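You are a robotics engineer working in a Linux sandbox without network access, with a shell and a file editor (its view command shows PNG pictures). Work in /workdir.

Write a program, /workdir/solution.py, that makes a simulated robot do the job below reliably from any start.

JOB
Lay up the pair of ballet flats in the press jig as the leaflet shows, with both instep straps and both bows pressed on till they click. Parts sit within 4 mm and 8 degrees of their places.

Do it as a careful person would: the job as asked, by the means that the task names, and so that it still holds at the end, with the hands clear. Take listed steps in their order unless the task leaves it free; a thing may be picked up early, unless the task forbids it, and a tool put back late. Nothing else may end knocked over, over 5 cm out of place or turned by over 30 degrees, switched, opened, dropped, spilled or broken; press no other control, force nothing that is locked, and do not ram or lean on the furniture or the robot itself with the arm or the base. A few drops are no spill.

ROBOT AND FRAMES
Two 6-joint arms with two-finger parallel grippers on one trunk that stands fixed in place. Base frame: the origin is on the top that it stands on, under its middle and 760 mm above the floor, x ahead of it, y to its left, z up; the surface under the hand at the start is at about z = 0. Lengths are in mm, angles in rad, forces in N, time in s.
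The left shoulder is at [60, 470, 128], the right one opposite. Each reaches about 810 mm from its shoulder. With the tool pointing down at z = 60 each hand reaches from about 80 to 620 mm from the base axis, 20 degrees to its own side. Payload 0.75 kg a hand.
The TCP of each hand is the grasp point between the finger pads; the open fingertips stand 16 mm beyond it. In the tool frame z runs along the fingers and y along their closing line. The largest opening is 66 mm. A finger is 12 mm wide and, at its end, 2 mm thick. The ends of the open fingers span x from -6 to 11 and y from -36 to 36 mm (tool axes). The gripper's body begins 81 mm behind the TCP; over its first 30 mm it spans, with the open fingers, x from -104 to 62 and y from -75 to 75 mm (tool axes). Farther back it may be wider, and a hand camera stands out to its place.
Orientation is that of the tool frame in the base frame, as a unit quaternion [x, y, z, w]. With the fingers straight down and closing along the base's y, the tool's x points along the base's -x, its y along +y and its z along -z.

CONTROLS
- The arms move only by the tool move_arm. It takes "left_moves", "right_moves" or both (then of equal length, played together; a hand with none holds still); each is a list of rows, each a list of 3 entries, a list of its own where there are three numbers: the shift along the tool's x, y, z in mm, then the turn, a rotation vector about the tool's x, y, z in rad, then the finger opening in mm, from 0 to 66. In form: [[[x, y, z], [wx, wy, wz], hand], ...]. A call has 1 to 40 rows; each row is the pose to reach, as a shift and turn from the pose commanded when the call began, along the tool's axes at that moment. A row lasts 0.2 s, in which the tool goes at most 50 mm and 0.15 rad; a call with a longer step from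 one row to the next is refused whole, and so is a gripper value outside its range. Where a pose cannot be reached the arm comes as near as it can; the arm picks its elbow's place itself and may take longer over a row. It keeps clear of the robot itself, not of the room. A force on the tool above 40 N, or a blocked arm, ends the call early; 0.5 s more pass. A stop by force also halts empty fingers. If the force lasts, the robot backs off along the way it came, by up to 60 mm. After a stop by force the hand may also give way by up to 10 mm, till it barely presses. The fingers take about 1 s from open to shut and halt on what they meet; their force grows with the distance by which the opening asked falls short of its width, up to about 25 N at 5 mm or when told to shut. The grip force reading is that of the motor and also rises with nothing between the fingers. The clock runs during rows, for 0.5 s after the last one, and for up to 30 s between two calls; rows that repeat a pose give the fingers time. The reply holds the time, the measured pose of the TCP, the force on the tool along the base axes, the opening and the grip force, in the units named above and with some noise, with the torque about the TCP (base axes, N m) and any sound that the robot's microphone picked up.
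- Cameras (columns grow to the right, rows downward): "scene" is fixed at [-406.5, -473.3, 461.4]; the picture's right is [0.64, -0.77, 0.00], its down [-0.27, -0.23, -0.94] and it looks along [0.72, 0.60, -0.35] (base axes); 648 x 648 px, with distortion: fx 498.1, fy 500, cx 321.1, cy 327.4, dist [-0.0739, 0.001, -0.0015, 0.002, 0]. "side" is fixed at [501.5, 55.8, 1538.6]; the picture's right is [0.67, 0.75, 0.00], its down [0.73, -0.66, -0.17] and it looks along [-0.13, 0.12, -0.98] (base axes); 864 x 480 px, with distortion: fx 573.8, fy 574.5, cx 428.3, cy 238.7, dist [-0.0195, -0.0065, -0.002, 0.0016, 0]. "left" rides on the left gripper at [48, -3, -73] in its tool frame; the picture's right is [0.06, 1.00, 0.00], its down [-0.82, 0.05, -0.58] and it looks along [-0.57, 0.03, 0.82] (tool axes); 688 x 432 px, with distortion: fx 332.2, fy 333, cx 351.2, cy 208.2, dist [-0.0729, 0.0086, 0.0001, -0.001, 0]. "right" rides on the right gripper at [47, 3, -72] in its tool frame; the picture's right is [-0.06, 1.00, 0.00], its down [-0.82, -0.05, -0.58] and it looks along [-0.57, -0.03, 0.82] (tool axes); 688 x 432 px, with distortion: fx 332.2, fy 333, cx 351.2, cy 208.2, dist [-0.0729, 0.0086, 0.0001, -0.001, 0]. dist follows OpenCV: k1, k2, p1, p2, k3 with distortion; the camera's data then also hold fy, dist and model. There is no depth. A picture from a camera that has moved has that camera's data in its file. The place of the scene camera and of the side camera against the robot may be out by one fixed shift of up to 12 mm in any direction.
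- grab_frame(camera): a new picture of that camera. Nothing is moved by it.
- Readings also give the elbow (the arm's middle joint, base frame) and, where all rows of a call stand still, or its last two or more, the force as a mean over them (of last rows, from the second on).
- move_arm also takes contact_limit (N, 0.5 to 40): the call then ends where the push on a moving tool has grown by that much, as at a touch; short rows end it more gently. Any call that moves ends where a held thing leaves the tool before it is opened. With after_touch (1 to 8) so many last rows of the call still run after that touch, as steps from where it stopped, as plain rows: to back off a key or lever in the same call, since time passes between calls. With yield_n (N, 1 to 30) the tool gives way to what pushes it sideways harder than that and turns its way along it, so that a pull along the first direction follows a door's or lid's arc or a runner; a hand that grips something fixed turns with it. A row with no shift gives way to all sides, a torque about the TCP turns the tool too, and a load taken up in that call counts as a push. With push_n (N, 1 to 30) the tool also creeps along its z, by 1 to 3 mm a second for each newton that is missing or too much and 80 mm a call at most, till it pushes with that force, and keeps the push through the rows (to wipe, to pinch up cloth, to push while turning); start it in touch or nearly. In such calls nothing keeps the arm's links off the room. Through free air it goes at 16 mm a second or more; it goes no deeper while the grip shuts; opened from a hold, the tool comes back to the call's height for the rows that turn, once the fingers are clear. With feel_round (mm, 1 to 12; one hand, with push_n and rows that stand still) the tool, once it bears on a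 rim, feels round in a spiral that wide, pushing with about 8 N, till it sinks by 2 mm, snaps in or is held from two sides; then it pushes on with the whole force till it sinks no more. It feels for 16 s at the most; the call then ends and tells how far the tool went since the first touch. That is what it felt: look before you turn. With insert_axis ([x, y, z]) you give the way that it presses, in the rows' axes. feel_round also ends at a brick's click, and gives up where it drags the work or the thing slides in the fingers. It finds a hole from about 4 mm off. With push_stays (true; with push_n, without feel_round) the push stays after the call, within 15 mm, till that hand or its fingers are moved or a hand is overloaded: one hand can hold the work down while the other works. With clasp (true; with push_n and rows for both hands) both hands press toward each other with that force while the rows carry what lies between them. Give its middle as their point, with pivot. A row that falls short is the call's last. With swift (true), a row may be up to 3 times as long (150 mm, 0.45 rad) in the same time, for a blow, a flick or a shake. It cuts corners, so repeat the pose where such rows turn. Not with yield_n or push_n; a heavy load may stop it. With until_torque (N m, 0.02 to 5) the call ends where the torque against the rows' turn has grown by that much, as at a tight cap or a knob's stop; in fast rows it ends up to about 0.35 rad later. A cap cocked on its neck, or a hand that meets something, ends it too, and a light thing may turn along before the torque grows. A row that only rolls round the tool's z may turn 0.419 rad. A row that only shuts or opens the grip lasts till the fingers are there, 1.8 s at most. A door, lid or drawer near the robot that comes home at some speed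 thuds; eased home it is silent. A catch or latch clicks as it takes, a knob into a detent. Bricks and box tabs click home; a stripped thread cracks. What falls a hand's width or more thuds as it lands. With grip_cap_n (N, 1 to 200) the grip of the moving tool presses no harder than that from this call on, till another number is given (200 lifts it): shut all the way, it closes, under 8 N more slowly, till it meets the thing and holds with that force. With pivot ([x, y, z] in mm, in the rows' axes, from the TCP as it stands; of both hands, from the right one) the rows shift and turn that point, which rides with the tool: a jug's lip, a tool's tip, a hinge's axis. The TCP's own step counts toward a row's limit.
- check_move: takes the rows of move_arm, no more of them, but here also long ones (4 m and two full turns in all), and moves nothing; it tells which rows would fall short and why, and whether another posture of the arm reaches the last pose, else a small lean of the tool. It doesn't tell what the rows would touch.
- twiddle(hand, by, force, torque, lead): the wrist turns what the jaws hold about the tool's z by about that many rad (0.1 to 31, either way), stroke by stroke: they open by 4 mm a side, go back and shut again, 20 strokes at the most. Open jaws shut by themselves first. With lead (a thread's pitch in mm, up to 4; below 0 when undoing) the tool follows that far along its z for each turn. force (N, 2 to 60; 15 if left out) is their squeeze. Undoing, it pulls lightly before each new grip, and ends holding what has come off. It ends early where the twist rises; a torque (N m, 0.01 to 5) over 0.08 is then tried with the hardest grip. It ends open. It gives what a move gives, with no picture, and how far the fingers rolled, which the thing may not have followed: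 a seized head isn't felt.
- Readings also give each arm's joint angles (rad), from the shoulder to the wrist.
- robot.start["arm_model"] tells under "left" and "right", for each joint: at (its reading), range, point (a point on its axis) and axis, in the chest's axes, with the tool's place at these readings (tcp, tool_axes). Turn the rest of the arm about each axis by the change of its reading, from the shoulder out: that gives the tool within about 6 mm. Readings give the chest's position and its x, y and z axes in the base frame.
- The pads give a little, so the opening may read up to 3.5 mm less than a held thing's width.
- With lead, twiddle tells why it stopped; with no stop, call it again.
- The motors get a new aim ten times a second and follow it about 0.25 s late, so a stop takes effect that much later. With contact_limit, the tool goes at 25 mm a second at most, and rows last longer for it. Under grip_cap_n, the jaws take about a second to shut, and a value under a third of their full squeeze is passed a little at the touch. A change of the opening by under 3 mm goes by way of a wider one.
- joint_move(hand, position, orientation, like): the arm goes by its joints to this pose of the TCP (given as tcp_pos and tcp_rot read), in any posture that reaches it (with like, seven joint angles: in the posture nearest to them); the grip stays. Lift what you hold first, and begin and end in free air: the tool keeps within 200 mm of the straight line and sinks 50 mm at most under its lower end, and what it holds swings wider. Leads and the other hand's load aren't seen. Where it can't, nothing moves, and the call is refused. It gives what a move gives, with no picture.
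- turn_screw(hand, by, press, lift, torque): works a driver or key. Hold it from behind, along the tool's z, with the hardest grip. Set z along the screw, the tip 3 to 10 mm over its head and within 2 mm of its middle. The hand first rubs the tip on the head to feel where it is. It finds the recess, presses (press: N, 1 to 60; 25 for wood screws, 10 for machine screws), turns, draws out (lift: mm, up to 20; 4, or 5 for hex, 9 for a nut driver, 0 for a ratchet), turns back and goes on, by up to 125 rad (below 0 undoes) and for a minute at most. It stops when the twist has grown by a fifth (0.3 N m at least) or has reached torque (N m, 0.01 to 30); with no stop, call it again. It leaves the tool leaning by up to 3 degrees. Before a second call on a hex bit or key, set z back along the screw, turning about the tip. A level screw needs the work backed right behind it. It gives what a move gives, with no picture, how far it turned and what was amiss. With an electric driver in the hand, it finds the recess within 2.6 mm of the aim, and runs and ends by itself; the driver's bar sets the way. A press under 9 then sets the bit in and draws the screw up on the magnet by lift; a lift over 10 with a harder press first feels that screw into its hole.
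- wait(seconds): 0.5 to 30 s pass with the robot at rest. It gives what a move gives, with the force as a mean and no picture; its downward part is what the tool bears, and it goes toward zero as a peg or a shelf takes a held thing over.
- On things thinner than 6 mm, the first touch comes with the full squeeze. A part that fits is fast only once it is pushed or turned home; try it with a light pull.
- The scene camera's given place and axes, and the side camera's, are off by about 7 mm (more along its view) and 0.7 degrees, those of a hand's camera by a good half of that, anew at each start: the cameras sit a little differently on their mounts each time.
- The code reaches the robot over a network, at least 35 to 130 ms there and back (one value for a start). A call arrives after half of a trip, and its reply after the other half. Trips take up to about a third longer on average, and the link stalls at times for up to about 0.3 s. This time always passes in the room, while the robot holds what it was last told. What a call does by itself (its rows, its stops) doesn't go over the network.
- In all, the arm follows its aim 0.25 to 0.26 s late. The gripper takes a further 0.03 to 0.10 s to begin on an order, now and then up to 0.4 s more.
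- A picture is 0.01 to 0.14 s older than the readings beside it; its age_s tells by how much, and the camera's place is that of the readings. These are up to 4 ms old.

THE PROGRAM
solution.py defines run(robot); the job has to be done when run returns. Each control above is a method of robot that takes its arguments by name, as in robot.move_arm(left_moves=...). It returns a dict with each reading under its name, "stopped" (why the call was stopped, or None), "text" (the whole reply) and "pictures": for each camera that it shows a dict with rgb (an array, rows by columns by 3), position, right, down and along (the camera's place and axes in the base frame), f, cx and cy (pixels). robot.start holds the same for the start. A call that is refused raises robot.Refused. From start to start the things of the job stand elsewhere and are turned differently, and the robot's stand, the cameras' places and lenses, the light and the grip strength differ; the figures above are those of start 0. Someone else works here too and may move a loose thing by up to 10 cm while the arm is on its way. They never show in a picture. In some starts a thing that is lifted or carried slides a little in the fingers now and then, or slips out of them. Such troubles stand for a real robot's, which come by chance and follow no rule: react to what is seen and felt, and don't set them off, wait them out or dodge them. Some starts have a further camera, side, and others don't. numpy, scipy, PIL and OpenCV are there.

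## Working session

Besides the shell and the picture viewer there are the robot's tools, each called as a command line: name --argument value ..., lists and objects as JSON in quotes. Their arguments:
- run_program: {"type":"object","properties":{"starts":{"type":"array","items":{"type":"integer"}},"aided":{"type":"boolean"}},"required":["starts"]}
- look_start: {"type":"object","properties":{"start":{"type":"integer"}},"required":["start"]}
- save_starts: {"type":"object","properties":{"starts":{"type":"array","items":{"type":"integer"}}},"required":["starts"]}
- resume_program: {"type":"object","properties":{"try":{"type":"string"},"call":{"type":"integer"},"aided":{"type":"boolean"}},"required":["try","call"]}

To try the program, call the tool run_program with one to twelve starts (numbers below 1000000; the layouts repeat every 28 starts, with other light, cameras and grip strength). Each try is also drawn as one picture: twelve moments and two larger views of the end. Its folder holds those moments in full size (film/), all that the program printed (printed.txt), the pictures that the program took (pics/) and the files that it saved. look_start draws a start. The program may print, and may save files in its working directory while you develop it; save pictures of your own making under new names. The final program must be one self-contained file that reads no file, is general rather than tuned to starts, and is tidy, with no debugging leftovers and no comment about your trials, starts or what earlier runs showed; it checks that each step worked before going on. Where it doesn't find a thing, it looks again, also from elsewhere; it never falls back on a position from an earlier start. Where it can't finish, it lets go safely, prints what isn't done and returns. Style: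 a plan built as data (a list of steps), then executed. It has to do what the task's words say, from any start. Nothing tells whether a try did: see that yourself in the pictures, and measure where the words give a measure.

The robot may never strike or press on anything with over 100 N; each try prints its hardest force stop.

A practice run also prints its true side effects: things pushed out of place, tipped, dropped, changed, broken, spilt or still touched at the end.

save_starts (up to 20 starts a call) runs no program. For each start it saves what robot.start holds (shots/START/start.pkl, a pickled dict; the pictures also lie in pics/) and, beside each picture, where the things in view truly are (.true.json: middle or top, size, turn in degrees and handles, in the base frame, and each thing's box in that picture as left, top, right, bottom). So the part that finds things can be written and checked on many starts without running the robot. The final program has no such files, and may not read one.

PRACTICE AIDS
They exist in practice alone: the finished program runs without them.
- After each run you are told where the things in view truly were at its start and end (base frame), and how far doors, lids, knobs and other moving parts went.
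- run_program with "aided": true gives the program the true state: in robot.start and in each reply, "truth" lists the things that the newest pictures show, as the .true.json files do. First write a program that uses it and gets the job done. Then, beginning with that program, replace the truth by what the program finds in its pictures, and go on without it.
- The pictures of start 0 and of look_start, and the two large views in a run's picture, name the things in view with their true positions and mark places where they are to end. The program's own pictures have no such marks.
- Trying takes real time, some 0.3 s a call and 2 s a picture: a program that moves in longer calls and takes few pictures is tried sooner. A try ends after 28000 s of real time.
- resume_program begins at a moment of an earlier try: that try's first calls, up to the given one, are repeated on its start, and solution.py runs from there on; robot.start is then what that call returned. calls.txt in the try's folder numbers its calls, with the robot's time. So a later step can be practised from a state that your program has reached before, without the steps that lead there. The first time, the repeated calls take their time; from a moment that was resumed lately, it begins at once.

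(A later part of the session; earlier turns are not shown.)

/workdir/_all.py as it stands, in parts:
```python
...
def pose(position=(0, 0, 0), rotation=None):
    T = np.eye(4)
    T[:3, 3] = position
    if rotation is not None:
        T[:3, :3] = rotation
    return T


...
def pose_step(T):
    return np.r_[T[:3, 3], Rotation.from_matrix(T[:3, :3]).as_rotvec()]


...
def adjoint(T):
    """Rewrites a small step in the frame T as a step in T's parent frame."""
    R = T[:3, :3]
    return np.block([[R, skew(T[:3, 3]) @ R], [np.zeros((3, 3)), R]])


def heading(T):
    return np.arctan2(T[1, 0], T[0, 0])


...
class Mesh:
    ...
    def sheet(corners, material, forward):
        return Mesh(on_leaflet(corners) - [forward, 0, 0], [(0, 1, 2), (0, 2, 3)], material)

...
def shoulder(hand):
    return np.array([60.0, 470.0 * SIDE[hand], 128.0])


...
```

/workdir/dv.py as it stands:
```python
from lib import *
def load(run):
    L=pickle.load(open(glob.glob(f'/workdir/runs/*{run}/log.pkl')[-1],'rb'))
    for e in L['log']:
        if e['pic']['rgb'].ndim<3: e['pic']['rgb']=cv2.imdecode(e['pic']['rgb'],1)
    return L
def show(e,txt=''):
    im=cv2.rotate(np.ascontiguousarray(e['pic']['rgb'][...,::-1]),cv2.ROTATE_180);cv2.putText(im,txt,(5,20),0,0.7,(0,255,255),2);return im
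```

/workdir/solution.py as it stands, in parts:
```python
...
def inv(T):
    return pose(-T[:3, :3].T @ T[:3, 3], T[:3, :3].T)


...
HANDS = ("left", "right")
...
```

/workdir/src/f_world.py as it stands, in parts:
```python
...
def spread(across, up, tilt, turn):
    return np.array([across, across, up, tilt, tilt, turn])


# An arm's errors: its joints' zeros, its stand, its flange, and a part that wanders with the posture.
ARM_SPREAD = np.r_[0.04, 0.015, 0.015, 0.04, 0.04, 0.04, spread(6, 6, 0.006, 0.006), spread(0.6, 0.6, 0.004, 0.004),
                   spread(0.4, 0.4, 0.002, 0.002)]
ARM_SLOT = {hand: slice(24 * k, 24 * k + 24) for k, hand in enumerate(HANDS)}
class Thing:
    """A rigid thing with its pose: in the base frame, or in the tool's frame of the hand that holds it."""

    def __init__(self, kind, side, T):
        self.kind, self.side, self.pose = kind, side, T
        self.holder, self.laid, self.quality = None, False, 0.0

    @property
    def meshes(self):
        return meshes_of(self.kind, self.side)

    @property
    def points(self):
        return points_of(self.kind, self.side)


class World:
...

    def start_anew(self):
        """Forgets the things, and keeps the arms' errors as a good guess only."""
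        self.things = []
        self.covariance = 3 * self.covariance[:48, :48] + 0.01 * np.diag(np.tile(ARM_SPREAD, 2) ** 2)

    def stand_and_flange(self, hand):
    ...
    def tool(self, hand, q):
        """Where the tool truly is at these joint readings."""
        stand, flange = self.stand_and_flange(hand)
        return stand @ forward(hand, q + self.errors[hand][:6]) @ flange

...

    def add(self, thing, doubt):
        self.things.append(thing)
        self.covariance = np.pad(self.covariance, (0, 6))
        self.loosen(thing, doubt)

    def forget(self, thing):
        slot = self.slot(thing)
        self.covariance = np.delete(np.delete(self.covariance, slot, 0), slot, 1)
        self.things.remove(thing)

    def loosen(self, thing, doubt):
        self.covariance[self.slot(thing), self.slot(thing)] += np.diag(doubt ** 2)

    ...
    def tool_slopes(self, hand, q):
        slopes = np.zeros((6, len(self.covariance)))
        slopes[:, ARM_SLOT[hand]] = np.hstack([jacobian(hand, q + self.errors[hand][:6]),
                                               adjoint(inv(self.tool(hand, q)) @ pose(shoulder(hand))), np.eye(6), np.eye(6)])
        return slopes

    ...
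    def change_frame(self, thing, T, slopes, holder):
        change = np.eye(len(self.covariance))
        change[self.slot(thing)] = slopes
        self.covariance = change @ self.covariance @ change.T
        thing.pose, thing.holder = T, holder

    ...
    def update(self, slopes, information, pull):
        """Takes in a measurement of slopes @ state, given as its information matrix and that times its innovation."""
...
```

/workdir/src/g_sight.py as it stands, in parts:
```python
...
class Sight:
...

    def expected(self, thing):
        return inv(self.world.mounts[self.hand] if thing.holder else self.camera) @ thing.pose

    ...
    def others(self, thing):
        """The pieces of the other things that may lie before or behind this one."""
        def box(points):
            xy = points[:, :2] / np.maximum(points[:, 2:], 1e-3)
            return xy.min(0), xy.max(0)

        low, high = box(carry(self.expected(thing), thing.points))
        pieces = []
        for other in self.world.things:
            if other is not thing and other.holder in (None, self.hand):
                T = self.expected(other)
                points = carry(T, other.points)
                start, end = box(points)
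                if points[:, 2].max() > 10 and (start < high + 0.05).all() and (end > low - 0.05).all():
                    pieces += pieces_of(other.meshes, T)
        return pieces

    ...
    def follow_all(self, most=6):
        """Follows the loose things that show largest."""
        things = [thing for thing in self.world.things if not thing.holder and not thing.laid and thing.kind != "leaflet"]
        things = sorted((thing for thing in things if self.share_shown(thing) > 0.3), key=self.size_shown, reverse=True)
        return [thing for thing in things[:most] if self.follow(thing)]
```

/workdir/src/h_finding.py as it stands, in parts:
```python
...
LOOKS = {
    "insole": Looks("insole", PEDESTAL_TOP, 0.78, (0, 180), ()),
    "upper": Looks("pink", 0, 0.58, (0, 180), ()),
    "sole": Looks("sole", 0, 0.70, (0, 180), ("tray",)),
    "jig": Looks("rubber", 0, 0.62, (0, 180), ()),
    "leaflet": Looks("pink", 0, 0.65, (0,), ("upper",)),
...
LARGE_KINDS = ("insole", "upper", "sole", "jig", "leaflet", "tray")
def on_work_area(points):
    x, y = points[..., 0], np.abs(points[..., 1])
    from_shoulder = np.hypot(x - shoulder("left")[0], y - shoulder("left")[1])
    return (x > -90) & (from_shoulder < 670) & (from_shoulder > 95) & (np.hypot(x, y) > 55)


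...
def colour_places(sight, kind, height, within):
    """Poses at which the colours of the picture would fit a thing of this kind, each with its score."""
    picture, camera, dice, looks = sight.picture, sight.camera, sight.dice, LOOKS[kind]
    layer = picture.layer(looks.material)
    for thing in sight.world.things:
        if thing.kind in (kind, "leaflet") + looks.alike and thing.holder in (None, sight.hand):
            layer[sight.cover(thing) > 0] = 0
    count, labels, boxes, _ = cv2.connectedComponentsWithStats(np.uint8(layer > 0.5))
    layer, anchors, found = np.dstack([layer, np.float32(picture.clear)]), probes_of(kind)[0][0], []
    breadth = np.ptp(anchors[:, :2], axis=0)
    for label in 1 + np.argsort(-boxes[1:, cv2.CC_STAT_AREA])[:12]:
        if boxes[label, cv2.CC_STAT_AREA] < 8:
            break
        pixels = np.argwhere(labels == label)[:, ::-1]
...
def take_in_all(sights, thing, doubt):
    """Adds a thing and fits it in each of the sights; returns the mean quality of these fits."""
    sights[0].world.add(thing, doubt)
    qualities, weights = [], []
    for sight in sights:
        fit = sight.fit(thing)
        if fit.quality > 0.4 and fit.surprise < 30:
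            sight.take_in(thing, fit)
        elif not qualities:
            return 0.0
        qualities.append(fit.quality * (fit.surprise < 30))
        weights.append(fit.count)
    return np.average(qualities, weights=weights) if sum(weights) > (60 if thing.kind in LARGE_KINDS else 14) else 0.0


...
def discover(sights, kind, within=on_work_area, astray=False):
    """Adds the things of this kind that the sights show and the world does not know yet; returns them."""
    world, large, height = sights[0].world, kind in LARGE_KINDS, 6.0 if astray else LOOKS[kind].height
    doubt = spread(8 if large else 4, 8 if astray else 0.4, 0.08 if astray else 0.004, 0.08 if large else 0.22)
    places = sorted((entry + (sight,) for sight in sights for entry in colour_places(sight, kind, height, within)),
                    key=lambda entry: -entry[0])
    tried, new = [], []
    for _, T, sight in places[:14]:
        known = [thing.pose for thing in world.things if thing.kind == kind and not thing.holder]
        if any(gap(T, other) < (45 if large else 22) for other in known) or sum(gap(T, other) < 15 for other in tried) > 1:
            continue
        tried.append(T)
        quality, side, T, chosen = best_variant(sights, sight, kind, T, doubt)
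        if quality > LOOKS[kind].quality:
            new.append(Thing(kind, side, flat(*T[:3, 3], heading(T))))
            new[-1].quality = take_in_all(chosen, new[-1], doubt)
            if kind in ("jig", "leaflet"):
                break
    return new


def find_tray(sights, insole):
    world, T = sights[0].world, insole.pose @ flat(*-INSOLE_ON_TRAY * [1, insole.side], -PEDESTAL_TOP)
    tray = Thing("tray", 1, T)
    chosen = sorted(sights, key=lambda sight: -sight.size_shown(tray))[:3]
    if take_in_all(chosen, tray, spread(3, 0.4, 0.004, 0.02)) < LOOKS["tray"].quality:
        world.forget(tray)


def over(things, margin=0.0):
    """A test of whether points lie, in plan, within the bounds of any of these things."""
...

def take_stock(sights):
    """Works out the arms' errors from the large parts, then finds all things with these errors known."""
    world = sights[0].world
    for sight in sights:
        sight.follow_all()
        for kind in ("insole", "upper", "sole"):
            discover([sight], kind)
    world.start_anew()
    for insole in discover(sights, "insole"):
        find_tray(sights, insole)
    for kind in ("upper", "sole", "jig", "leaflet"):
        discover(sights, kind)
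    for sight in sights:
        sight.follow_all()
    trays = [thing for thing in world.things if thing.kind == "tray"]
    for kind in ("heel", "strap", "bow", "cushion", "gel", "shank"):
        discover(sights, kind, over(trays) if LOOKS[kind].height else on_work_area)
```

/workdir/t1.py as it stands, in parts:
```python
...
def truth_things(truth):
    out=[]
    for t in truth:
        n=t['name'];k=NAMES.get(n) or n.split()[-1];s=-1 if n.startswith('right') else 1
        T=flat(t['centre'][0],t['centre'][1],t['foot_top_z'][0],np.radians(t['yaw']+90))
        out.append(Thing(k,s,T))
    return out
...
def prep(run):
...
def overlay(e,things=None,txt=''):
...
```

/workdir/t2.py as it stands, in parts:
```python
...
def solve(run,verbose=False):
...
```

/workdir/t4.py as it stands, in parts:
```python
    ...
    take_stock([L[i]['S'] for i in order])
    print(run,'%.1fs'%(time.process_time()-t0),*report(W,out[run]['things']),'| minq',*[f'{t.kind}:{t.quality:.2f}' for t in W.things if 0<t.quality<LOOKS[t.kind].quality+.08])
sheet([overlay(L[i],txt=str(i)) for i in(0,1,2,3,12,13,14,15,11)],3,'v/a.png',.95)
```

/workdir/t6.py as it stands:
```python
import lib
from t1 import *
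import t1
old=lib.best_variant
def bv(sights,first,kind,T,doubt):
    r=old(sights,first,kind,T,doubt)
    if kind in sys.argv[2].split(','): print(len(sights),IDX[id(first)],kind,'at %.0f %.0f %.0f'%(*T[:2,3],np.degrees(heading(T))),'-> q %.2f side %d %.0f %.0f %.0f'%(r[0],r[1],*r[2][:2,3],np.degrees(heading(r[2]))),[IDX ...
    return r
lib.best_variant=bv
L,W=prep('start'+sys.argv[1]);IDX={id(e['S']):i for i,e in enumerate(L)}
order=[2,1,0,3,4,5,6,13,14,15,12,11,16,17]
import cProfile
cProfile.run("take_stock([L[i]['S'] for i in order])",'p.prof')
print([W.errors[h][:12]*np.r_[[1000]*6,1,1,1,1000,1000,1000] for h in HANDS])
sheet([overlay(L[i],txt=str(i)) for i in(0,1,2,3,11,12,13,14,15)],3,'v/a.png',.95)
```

View /workdir/v/leaf.png

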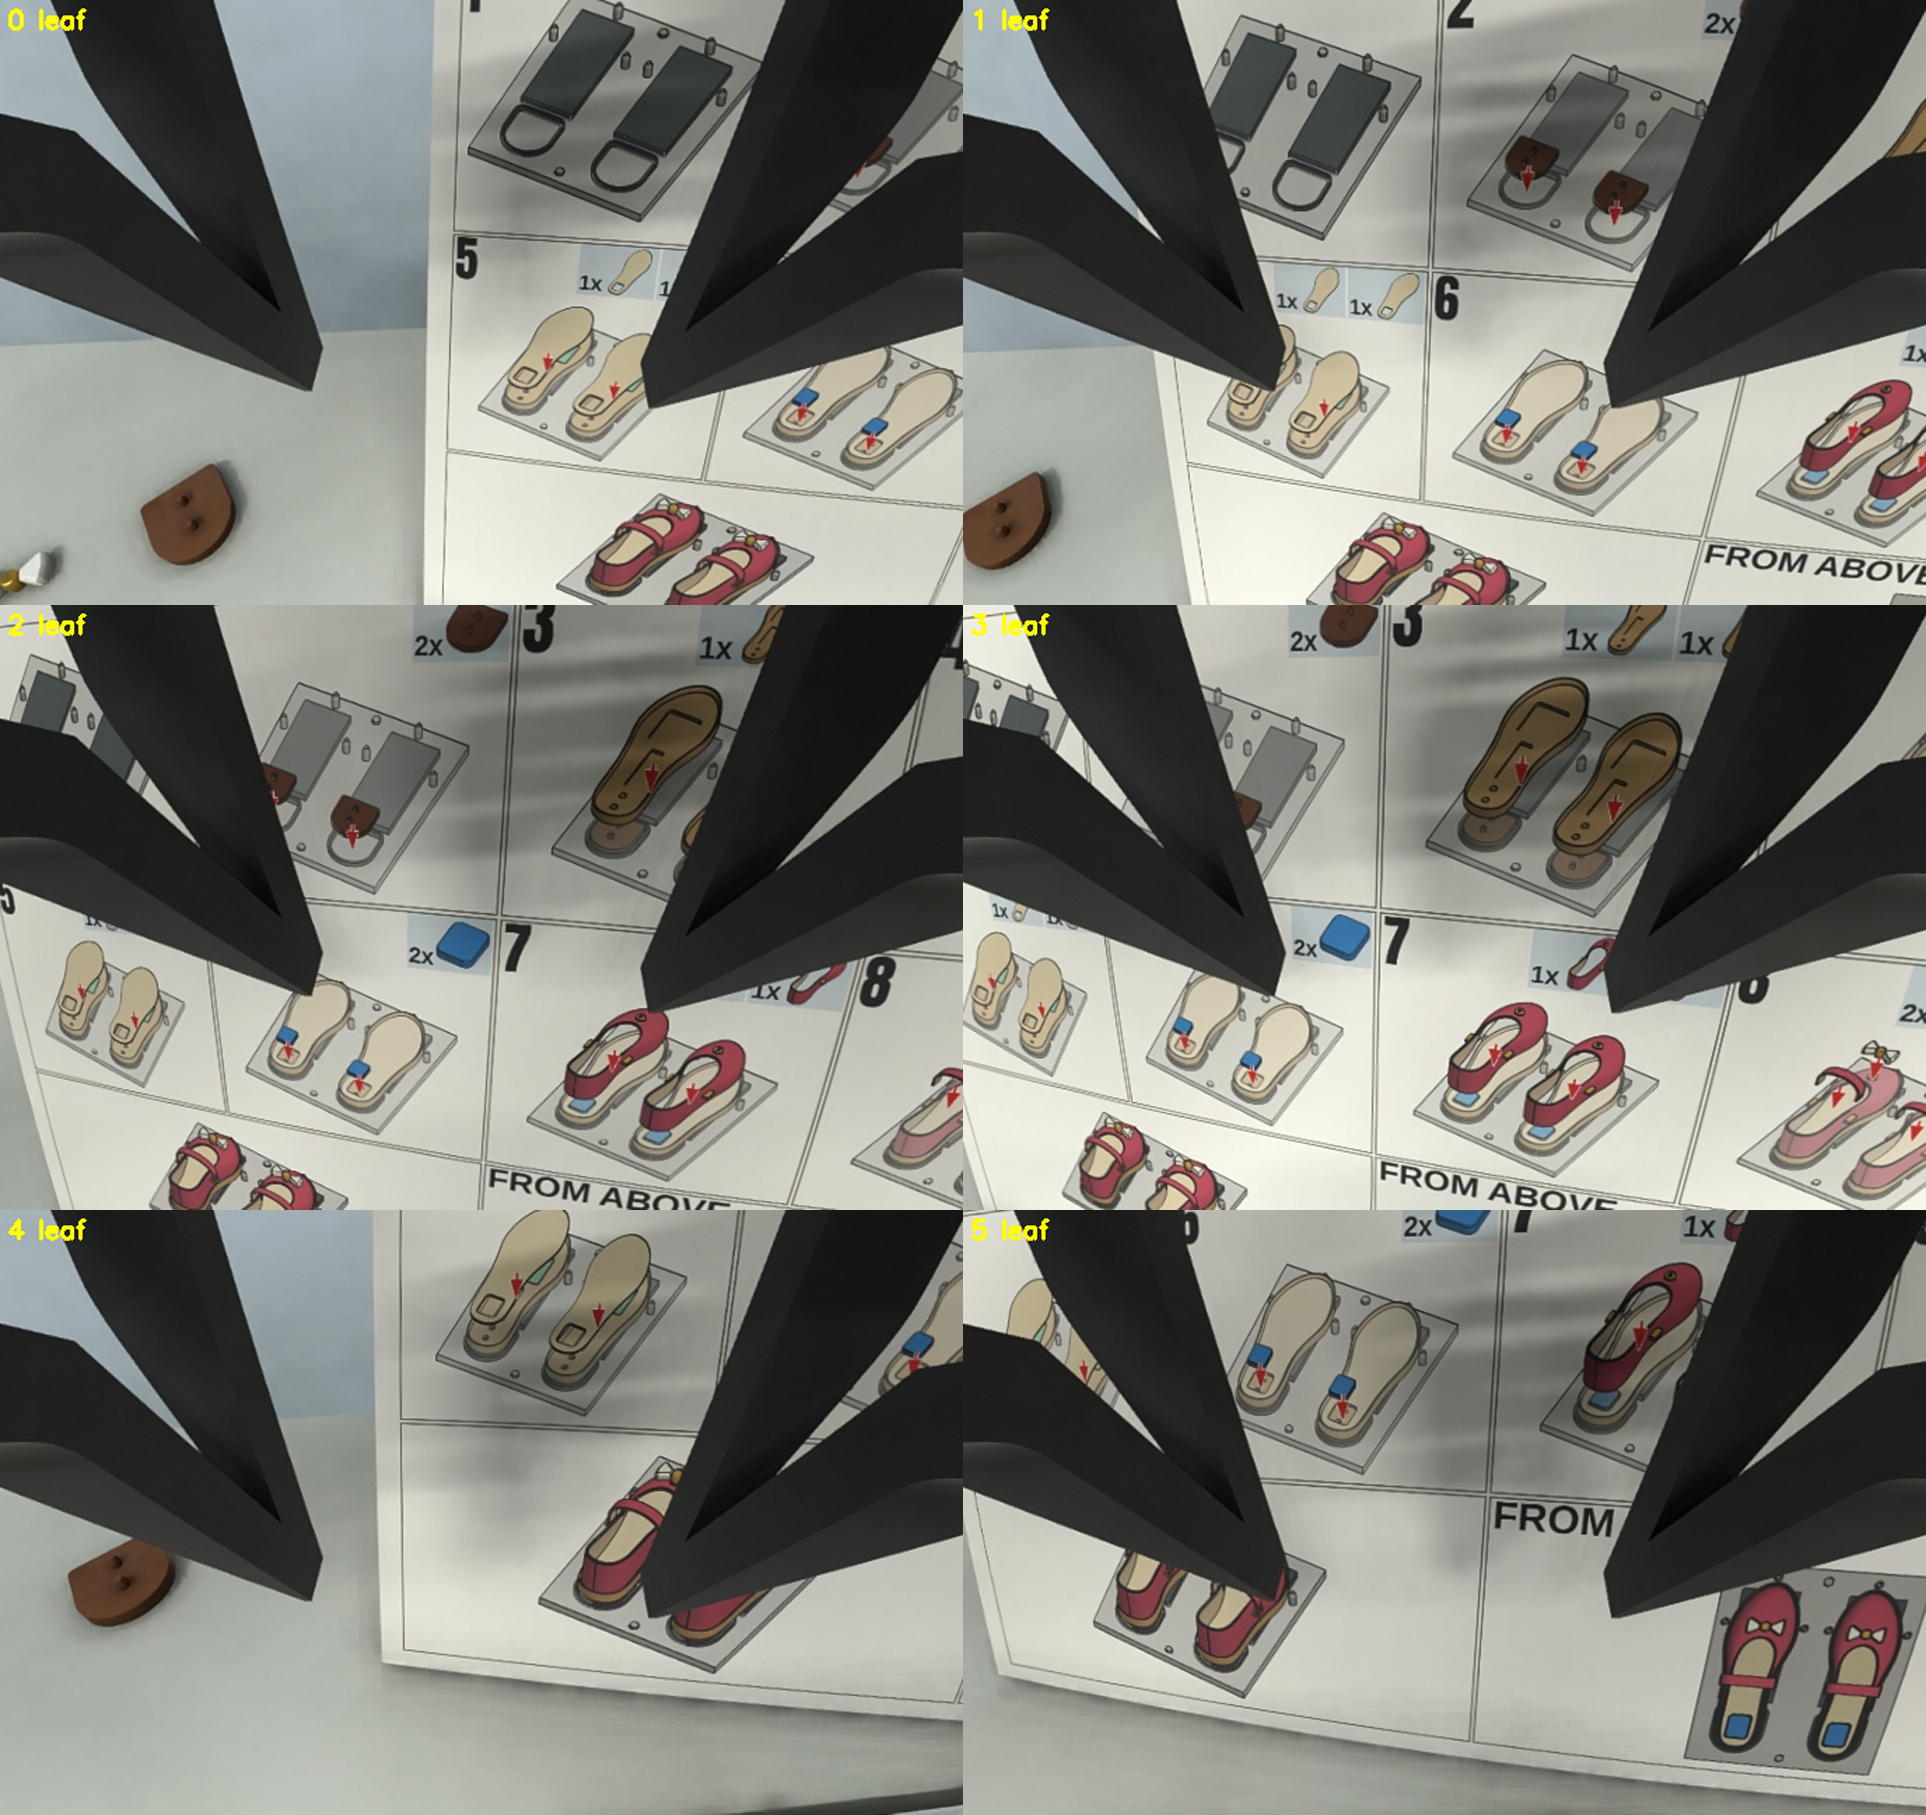

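View /workdir/v/a.png

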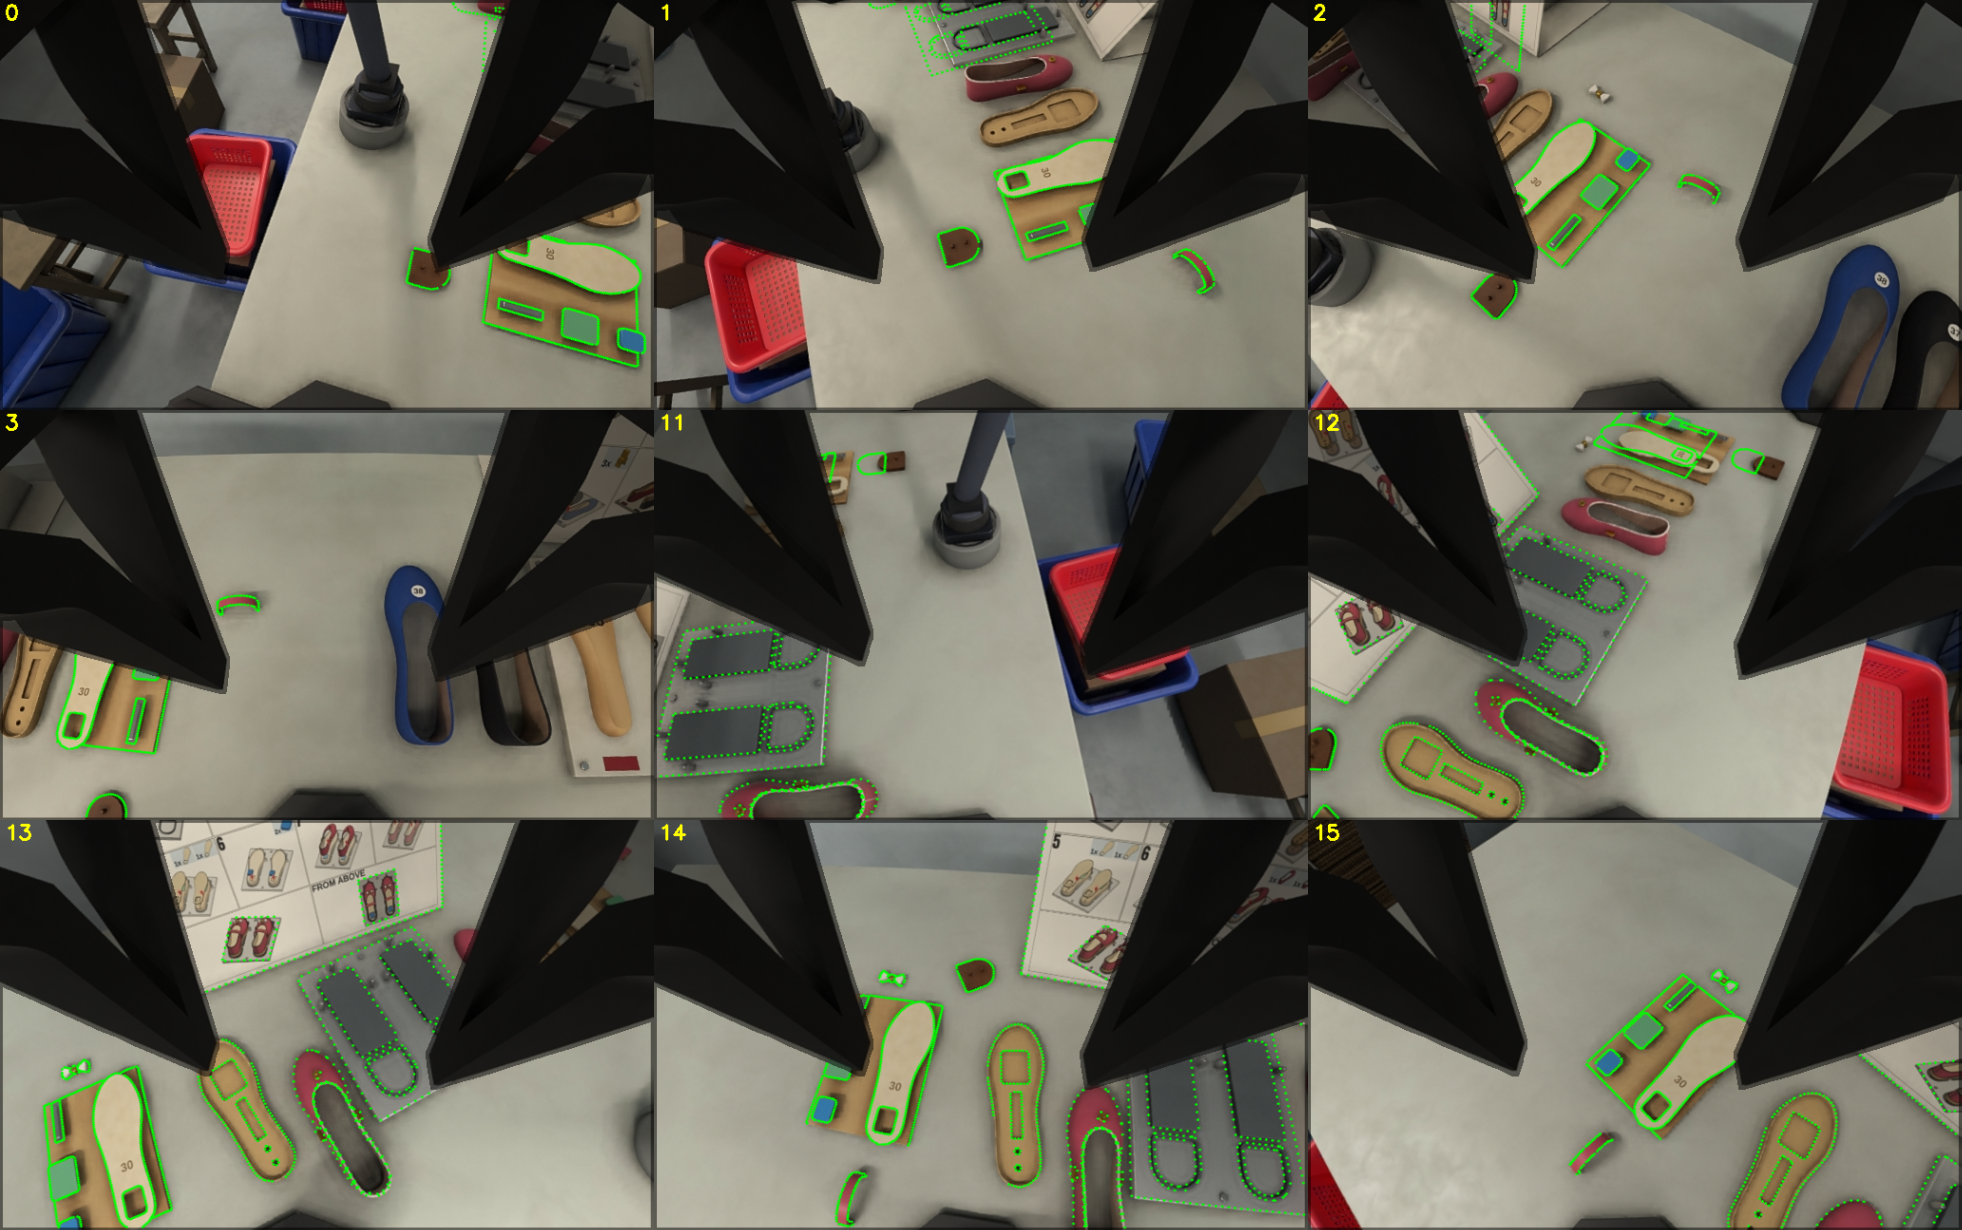

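```bash
cd /workdir; python3 - <<'E'
import re
def sub(f,a,b):
    s=open(f).read();assert s.count(a)==1,(f,a,s.count(a));open(f,'w').write(s.replace(a,b))
sub('src/f_world.py','''        self.holder, self.laid, self.quality = None, False, 0.0
''','''        self.holder, self.finder, self.laid, self.quality = None, None, False, 0.0
''')
sub('src/f_world.py','''    def start_anew(self):
        """Forgets the things, and keeps the arms' errors as a good guess only."""
        self.things = []
        self.covariance = 3 * self.covariance[:48, :48] + 0.01 * np.diag(np.tile(ARM_SPREAD, 2) ** 2)
''','''    def start_anew(self, hand):
        """Forgets the things that only this arm knows, and keeps its errors as a good guess only."""
        for thing in [thing for thing in self.things if thing.finder == hand]:
            self.forget(thing)
        slot = ARM_SLOT[hand]
        self.covariance[slot, slot] = 3 * self.covariance[slot, slot] + 0.01 * np.diag(ARM_SPREAD ** 2)
''')
open('src/f_world.py','a').write('''
    def tie(self, thing, base, place, doubt):
        """Takes in that a thing lies at this place in the frame of another, unless that is too great a surprise."""
        now = inv(base.pose) @ thing.pose
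        slopes = np.zeros((6, len(self.covariance)))
        slopes[:, self.slot(thing)], slopes[:, self.slot(base)] = np.eye(6), -adjoint(inv(now))
        step = pose_step(inv(now) @ place)
        if step @ np.linalg.solve(slopes @ self.covariance @ slopes.T + np.diag(doubt ** 2), step) > 40:
            return False
        self.update(slopes, np.diag(doubt ** -2.0), step / doubt ** 2)
        return True
''')
sub('src/g_sight.py','''    def expected(self, thing):''','''    @property
    def things(self):
        return [thing for thing in self.world.things if {thing.holder, thing.finder} <= {None, self.hand}]

    def expected(self, thing):''')
sub('src/g_sight.py','''        for other in self.world.things:
            if other is not thing and other.holder in (None, self.hand):''','''        for other in self.things:
            if other is not thing:''')
sub('src/g_sight.py','''thing for thing in self.world.things if not thing.holder and not thing.laid''','''thing for thing in self.things if not thing.holder and not thing.laid''')
sub('src/h_finding.py','''    for thing in sight.world.things:
        if thing.kind in (kind, "leaflet") + looks.alike and thing.holder in (None, sight.hand):''','''    for thing in sight.things:
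        if thing.kind in (kind, "leaflet") + looks.alike:''')
sub('src/h_finding.py','''for thing in world.things if thing.kind == kind and not thing.holder]''','''for thing in sight.things if thing.kind == kind and not thing.holder]''')
sub('src/h_finding.py','''    world, large, height = sights[0].world, kind in LARGE_KINDS, 6.0 if astray else LOOKS[kind].height''','''    large, height = kind in LARGE_KINDS, 6.0 if astray else LOOKS[kind].height''')
s=open('src/h_finding.py').read()
s=s[:s.index('def take_stock')]+'''def survey_alone(sights):
    """Works out one arm's errors from the large parts, then finds these anew with the errors known."""
    world, hand = sights[0].world, sights[0].hand
    for sight in sights:
        sight.follow_all()
        for kind in ("insole", "upper", "sole"):
            for thing in discover([sight], kind):
                thing.finder = hand
    world.start_anew(hand)
    for kind in ("insole", "upper", "sole", "jig"):
        for thing in discover(sights, kind):
            thing.finder = hand


def join_surveys(world):
    """Makes one thing of each that both arms have found, which ties the arms' frames together."""
    left, right = ([thing for thing in world.things if thing.finder == hand] for hand in HANDS)
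    pairs = [(a, b) for a in left for b in right if (a.kind, a.side) == (b.kind, b.side) and gap(a.pose, b.pose) < 80]
    ties = 0
    for pair in sorted(pairs, key=lambda pair: LOOKS[pair[0].kind].quality - min(thing.quality for thing in pair)):
        worse, better = sorted(pair, key=lambda thing: thing.quality)
        if worse in world.things and better in world.things:
            ties += world.tie(worse, better, np.eye(4), spread(1, 1, 0.01, 0.01))
            world.forget(worse)
    for thing in world.things:
        thing.finder = None
    return ties


def take_stock(sights):
    world = sights[0].world
    for hand in HANDS:
        survey_alone([sight for sight in sights if sight.hand == hand])
    world.ties = join_surveys(world)
    for insole in [thing for thing in world.things if thing.kind == "insole"]:
        find_tray(sights, insole)
    discover(sights, "leaflet")
    for sight in sights:
        sight.follow_all()
    trays = [thing for thing in world.things if thing.kind == "tray"]
    for kind in ("heel", "strap", "bow", "cushion", "gel", "shank"):
        discover(sights, kind, over(trays) if LOOKS[kind].height else on_work_area)
'''
open('src/h_finding.py','w').write(s)
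s=open('t4.py').read()
s=s.replace("order=[2,1,0,3,4,5,6,13,14,15,12,11,16,17]","order=[2,1,0,8,9,3,4,5,6,13,14,15,12,11,19,20,16,17]").replace("print(run,","print(run,W.ties,")
open('t4.py','w').write(s)
s=open('t6.py').read()
s=s.replace("order=[2,1,0,3,4,5,6,13,14,15,12,11,16,17]","order=[2,1,0,8,9,3,4,5,6,13,14,15,12,11,19,20,16,17]")
open('t6.py','w').write(s)
E
export OMP_NUM_THREADS=1 OPENBLAS_NUM_THREADS=1; (python3 t4.py 28 29 30 31 32 > a1.txt 2>&1 & python3 t4.py 33 34 35 36 37 > a2.txt 2>&1; wait); cat a1.txt a2.txt
```

```text
28 5 17.4s err 0.4/2.1 leaflet(466,164,-10) q0.87; strap(577,-147,120) q0.91; bow(513,-126,16) q0.71; | minq sole:0.78 upper:0.60 shank:0.85
29 0 17.7s err 6.2/30.0 strap(164,-288,94) q0.88; | minq
30 3 15.1s err 0.4/1.0 WRONG bow1 1 -0.35 q0.75 leaflet(476,35,10) q0.84; strap(552,-501,-143) q0.83; bow(435,-451,13) q0.69; | minq upper:0.58 upper:0.65
31 0 19.6s err 7.1/23.2 upper(290,343,3) q0.71; leaflet(455,228,-7) q0.85; strap(410,-352,-175) q0.91; | minq
32 6 16.5s err 0.4/2.6 leaflet(486,71,-0) q0.83; strap(485,-179,53) q0.92; bow(528,-411,-163) q0.74; | minq
33 4 17.4s err 0.3/3.6 leaflet(471,220,-1) q0.78; strap(445,-86,80) q0.86; bow(460,-266,43) q0.73; | minq upper:0.60 sole:0.76
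34 6 15.8s err 0.4/0.8 leaflet(514,-22,3) q0.64; strap(616,-370,36) q0.89; bow(516,-394,-5) q0.78; | minq leaflet:0.64
35 0 16.5s err 3.4/22.5 MISS heel1 MISS strap1 leaflet(477,35,2) q0.65; strap(552,-235,93) q0.70; bow(450,-407,-155) q0.73; | minq leaflet:0.65 heel:0.79 strap:0.70
36 4 16.8s err 0.3/1.5 WRONG bow1 1 -0.28 q0.71 leaflet(480,155,3) q0.87; strap(285,-52,-130) q0.93; bow(578,-266,42) q0.81; | minq
37 6 16.0s err 0.2/1.0 leaflet(469,76,4) q0.85; strap(106,-200,-70) q0.90; bow(495,-350,-5) q0.76; | minq upper:0.66
```

```bash
cd /workdir; export OMP_NUM_THREADS=1 OPENBLAS_NUM_THREADS=1; cat > t7.py <<'E'
from t1 import *
L,W=prep('start'+sys.argv[1])
order=[2,1,0,8,9,3,4,5,6,13,14,15,12,11,19,20,16,17]
S=[L[i]['S'] for i in order]
for h in HANDS:
    survey_alone([s for s in S if s.hand==h])
    print(h,W.errors[h][:12]*np.r_[[1000]*6,1,1,1,1000,1000,1000],np.sqrt(np.diag(W.covariance)[ARM_SLOT[h]][:12])*np.r_[[1000]*6,1,1,1,1000,1000,1000])
    for t in W.things:
        if t.finder==h: print('  ',t.kind,t.side,t.pose[:3,3],'%.1f q%.2f'%(np.degrees(heading(t.pose)),t.quality))
seen={}
for e in L:
    for t in truth_things(e['truth'] or []): seen[t.kind,tuple(t.pose[:2,3].round(-1))]=t
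for t in seen.values():
    if t.kind in HANDED: print(t.kind,t.side,t.pose[:3,3],'%.1f'%np.degrees(heading(t.pose)))
E
python3 t7.py 29 > a1.txt & python3 t7.py 35 >a2.txt; wait; cat a1.txt a2.txt; python3 t7.py 31
```

```text
left [-87.43   4.85   9.16  83.53  11.11 -68.22  11.1   11.75   0.82  -8.48  -7.34   3.31] [13.43  6.1   7.96  1.65  6.8   7.23  3.99  3.51  2.25  3.61  3.68 10.23]
   insole 1 [323.71 465.62  14.99] 6.3 q0.95
   insole -1 [ 371.4  -235.03   14.98] -1.8 q0.93
   upper -1 [341.66 -43.55  -0.02] 2.0 q0.74
   upper 1 [307.66 277.15   0.06] 9.4 q0.67
   sole 1 [312.69 375.73  -0.03] 2.1 q0.79
   sole -1 [ 351.45 -130.51   -0.06] 1.6 q0.77
   jig 1 [350.16 125.29   0.11] 3.5 q0.76
right [ 34.79  12.01  -4.2  -25.8   38.42  15.39   6.34  10.46   0.34  -1.37  -4.09   0.68] [15.64  6.84  8.62  1.86  7.03  7.21  5.83  4.12  2.28  4.49  3.95 10.24]
   insole -1 [ 313.82 -238.19   14.95] -4.0 q0.94
   upper -1 [290.62 -50.08  -0.06] -0.1 q0.76
   upper 1 [267.7  272.92  -0.01] 6.5 q0.73
   sole -1 [ 297.01 -136.46    0.1 ] -1.2 q0.85
   jig 1 [304.79 118.81   0.04] 1.7 q0.75
sole 1 [300. 352.   0.] -2.0
insole 1 [316. 442.  15.] 3.0
upper 1 [289. 254.   0.] 6.0
sole -1 [ 307. -154.    0.] -2.0
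insole -1 [ 321. -256.   15.] -5.0
upper -1 [303. -68.   0.] -2.0
left [-62.02   6.12   2.05  47.82  11.32 -34.63   4.15   5.1    1.19  -4.89  -1.43   1.18] [13.23  7.28  7.82  1.95  6.57  7.29  4.74  3.27  2.23  4.47  4.03 10.29]
   insole 1 [323.51 394.07  14.99] 1.5 q0.98
   insole -1 [ 341.74 -366.22   14.98] 14.0 q0.94
   upper 1 [157.61  27.46  -0.03] -79.9 q0.69
   upper -1 [ 140.3  -229.4     0.03] -78.8 q0.61
   sole 1 [249.09 224.52  -0.  ] -7.5 q0.81
   sole -1 [ 361.17 -249.37   -0.04] 2.1 q0.76
   jig 1 [345.11  16.3    0.04] 2.5 q0.78
right [ 32.16  12.67  -8.93 -37.42  22.14 -21.66   1.63   5.99  -0.18  -2.94  -4.26   0.89] [14.64  5.52  8.27  1.68  7.18  7.27  4.46  3.32  2.37  3.69  3.17 10.28]
   insole -1 [ 297.37 -371.14   15.03] 12.0 q0.97
   upper -1 [  97.5  -230.7     0.05] -80.6 q0.66
   upper 1 [122.94  27.75   0.02] -81.3 q0.64
   sole -1 [ 319.88 -255.52   -0.07] -0.2 q0.85
   sole 1 [220.32 223.91   0.03] -9.6 q0.83
   jig 1 [311.    11.57  -0.03] 1.2 q0.83
sole 1 [236. 212.   0.] -11.0
insole 1 [318. 379.  15.] -2.0
upper 1 [134.  20.   0.] -83.0
sole -1 [ 326. -266.    0.] -1.0
insole -1 [ 301. -381.   15.] 11.0
upper -1 [ 104. -237.    0.] -82.0
left [ 38.16  -6.52  -2.15 -21.63 -12.41  78.63  -3.45   0.87  -0.7    1.21   6.54  -1.11] [13.58  6.03  8.17  1.56  6.78  7.19  3.49  3.3   2.3   3.32  3.5  10.27]
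   insole -1 [ 269.06 -156.19   14.99] -4.0 q0.94
   insole 1 [322.51 583.03  15.  ] -4.1 q0.96
   upper 1 [231.43 340.15   0.03] -0.7 q0.74
   upper -1 [287.97  28.31  -0.  ] -3.7 q0.76
   sole 1 [298.24 434.39  -0.06] 5.2 q0.85
   sole -1 [282.2  -56.92  -0.03] -0.5 q0.83
   jig 1 [312.35 194.69   0.12] -2.0 q0.82
right [-75.03   0.05  -5.83  20.69  22.47 -87.98   8.49   3.68  -3.29   6.36   1.12  -1.86] [15.89  8.92 11.33  2.3   8.51  7.59  6.39  4.7   2.68  5.46  4.93 10.27]
   insole -1 [ 318.68 -161.19   14.98] -5.9 q0.95
   upper -1 [344.01  19.52   0.07] -5.6 q0.84
   upper -1 [298.7  342.89  -0.  ] 2.1 q0.71
   sole -1 [334.88 -64.56  -0.02] -2.6 q0.86
sole 1 [300. 439.   0.] 7.0
insole 1 [319. 588.  15.] -2.0
upper 1 [236. 342.   0.] 1.0
sole -1 [300. -53.   0.] 1.0
insole -1 [ 291. -150.   15.] -2.0
upper -1 [303.  32.   0.] -2.0
```

```bash
cd /workdir; cat > ed.py <<'E'
def sub(f,a,b):
    s=open(f).read();assert s.count(a)==1,(f,a,s.count(a));open(f,'w').write(s.replace(a,b))
E
python3 - <<'E'
from ed import sub
sub('src/f_world.py','''    def add(self, thing, doubt):
        self.things.append(thing)
        self.covariance = np.pad(self.covariance, (0, 6))
        self.loosen(thing, doubt)
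''','''    def add(self, hand, q, thing, doubt):
        """Adds a thing that this hand's camera has shown, so that its place in plan is as unsure as the hand's."""
        self.things.append(thing)
        self.covariance = np.pad(self.covariance, (0, 6))
        slopes = adjoint(inv(thing.pose) @ self.tool(hand, q)) @ self.tool_slopes(hand, q)
        slopes[2:5] = 0
        self.change_frame(thing, thing.pose, slopes, None)
        self.loosen(thing, doubt)
''')
sub('src/f_world.py','ARM_SPREAD = np.r_[0.04, 0.015, 0.015, 0.04, 0.04, 0.04,','ARM_SPREAD = np.r_[0.04, 0.015, 0.015, 0.045, 0.04, 0.05,')
sub('src/f_world.py','3 * self.covariance[slot, slot] + 0.01','2 * self.covariance[slot, slot] + 0.01')
sub('src/h_finding.py','sights[0].world.add(thing, doubt)','sights[0].world.add(sights[0].hand, sights[0].q, thing, doubt)')
sub('src/h_finding.py','''    world, hand = sights[0].world, sights[0].hand
    for sight in sights:
        sight.follow_all()
        for kind in ("insole", "upper", "sole"):
            for thing in discover([sight], kind):
                thing.finder = hand
    world.start_anew(hand)
    for kind in ("insole", "upper", "sole", "jig"):
        for thing in discover(sights, kind):''','''    world, hand = sights[0].world, sights[0].hand

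    def near(points):
        return on_work_area(points) & (np.linalg.norm(points[:, :2] - shoulder(hand)[:2], axis=1) < 760)

    for sight in sights:
        sight.follow_all()
        for kind in ("insole", "upper", "sole"):
            for thing in discover([sight], kind, near):
                thing.finder = hand
    world.start_anew(hand)
    for kind in ("insole", "upper", "sole", "jig"):
        for thing in discover(sights, kind, near):''')
sub('src/h_finding.py','''    for thing in world.things:
        thing.finder = None
    return ties
''','''    for thing in sorted(world.things, key=lambda thing: thing.quality):
        thing.finder = None
        if any(other is not thing and other.kind == thing.kind and gap(other.pose, thing.pose) < 35 for other in world.things):
            world.forget(thing)
    return ties
''')
sub('src/h_finding.py','''    for insole in [thing for''','''    for kind in ("insole", "upper", "sole"):
        discover(sights, kind)
    for insole in [thing for''')
sub('src/h_finding.py','gap(a.pose, b.pose) < 80]','gap(a.pose, b.pose) < 100]')
E
export OMP_NUM_THREADS=1 OPENBLAS_NUM_THREADS=1; (python3 t4.py 28 29 30 31 32 > a1.txt 2>&1 & python3 t4.py 33 34 35 36 37 > a2.txt 2>&1; wait); cat a1.txt a2.txt
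```

```text
28 4 20.1s err 0.4/2.2 leaflet(458,161,-10) q0.87; strap(565,-150,119) q0.90; bow(501,-129,15) q0.73; | minq upper:0.59 sole:0.78 shank:0.85
29 5 18.3s err 0.3/0.5 leaflet(451,75,-7) q0.84; strap(164,-303,92) q0.88; | minq
30 3 17.8s err 0.3/1.8 WRONG bow1 1 0.37 q0.73 leaflet(460,33,10) q0.84; strap(535,-503,-143) q0.83; bow(418,-453,10) q0.69; | minq upper:0.59
31 3 20.3s err 1.2/14.6 leaflet(460,238,-5) q0.85; strap(387,-337,-173) q0.92; bow(442,-116,-7) q0.76; | minq
32 5 17.5s err 0.3/2.4 leaflet(503,74,0) q0.84; strap(504,-176,54) q0.92; bow(548,-407,14) q0.70; | minq
33 4 19.9s err 0.4/1.1 leaflet(463,219,-1) q0.79; strap(441,-87,81) q0.86; bow(458,-267,43) q0.70; | minq upper:0.61 sole:0.76
34 4 17.8s err 0.2/1.3 leaflet(497,-26,2) q0.85; strap(603,-381,35) q0.89; bow(503,-404,-6) q0.79; | minq
35 3 17.5s err 0.3/1.1 leaflet(487,16,1) q0.83; strap(516,-260,91) q0.88; bow(448,-425,-157) q0.73; | minq
36 5 18.9s err 0.3/2.8 WRONG bow1 1 -0.31 q0.70 leaflet(478,144,3) q0.87; strap(281,-60,-131) q0.93; bow(571,-278,41) q0.77; | minq
37 4 18.1s err 0.2/1.4 leaflet(473,82,4) q0.84; strap(110,-194,-70) q0.90; bow(500,-343,-5) q0.75; | minq
```

```bash
cd /workdir; export OMP_NUM_THREADS=1 OPENBLAS_NUM_THREADS=1; cat > t7.py <<'E'
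from t1 import *
stats,out=pickle.load(open('stats.pkl','rb'))
L,W=prep('start'+sys.argv[1])
order=[2,1,0,8,9,3,4,5,6,13,14,15,12,11,19,20,16,17]
take_stock([L[i]['S'] for i in order])
for h in HANDS: print(h,W.errors[h][:12]*np.r_[[1000]*6,1,1,1,1000,1000,1000],out[sys.argv[1]].keys())
for k,s,T in out[sys.argv[1]]['things']:
    c=min((t for t in W.things if t.kind==k),key=lambda t:gap(t.pose,T));print(k,s,T[:2,3],c.pose[:3,3]-T[:3,3])
sheet([overlay(L[i],txt=str(i)) for i in(0,1,2,3,4,8,9,12,19)],3,'v/%s.png'%sys.argv[2],.8)
E
python3 t7.py 29 a > a1.txt & python3 t7.py 31 b >a2.txt; wait; cat a2.txt
```

```text
left [ 11.81  -5.21  -0.58 -21.85 -14.22  79.01  -4.31  -0.77  -0.76  -0.61   4.96  -0.07] dict_keys(['things', 'C'])
right [-12.05  -1.91  -5.33  21.21  24.41 -88.6   -2.96   0.73  -1.77   4.1    5.4   -0.28] dict_keys(['things', 'C'])
heel 1 [477.25 512.07] [-1.42 -0.86 -0.05]
sole 1 [299.72 439.06] [-1.45  0.21  0.01]
shank 1 [389.09 665.01] [-0.71 -0.74 -0.06]
cushion 1 [314.43 668.66] [-0.31 -0.34 -0.06]
insole 1 [318.79 588.48] [-0.61 -0.18 -0.07]
tray 1 [325.52 624.86] [-0.43 -0.41  0.06]
gel 1 [252.39 671.28] [0.08 0.03 0.02]
upper 1 [236.38 342.54] [-2.29  0.49  0.09]
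heel 1 [ 121.92 -206.25] [-5.17  1.52 -0.11]
sole -1 [299.84 -52.7 ] [-4.16  0.74  0.06]
shank 1 [ 233.33 -228.5 ] [-4.65  0.92 -0.19]
cushion 1 [ 305.99 -230.66] [-4.98  0.82 -0.26]
insole -1 [ 290.39 -150.45] [-4.62  0.86  0.07]
tray 1 [ 294.17 -187.92] [-4.9   1.02  0.21]
gel 1 [ 368.32 -232.35] [-4.94  0.32  0.07]
upper -1 [303.21  32.31] [-3.88  0.55  0.35]
strap 1 [160.57 612.07] [-0.32  0.49 -0.02]
bow 1 [454.32 636.6 ] [14.38 -7.88  0.06]
jig 1 [322.01 200.  ] [-2.84  0.26 -0.02]
```

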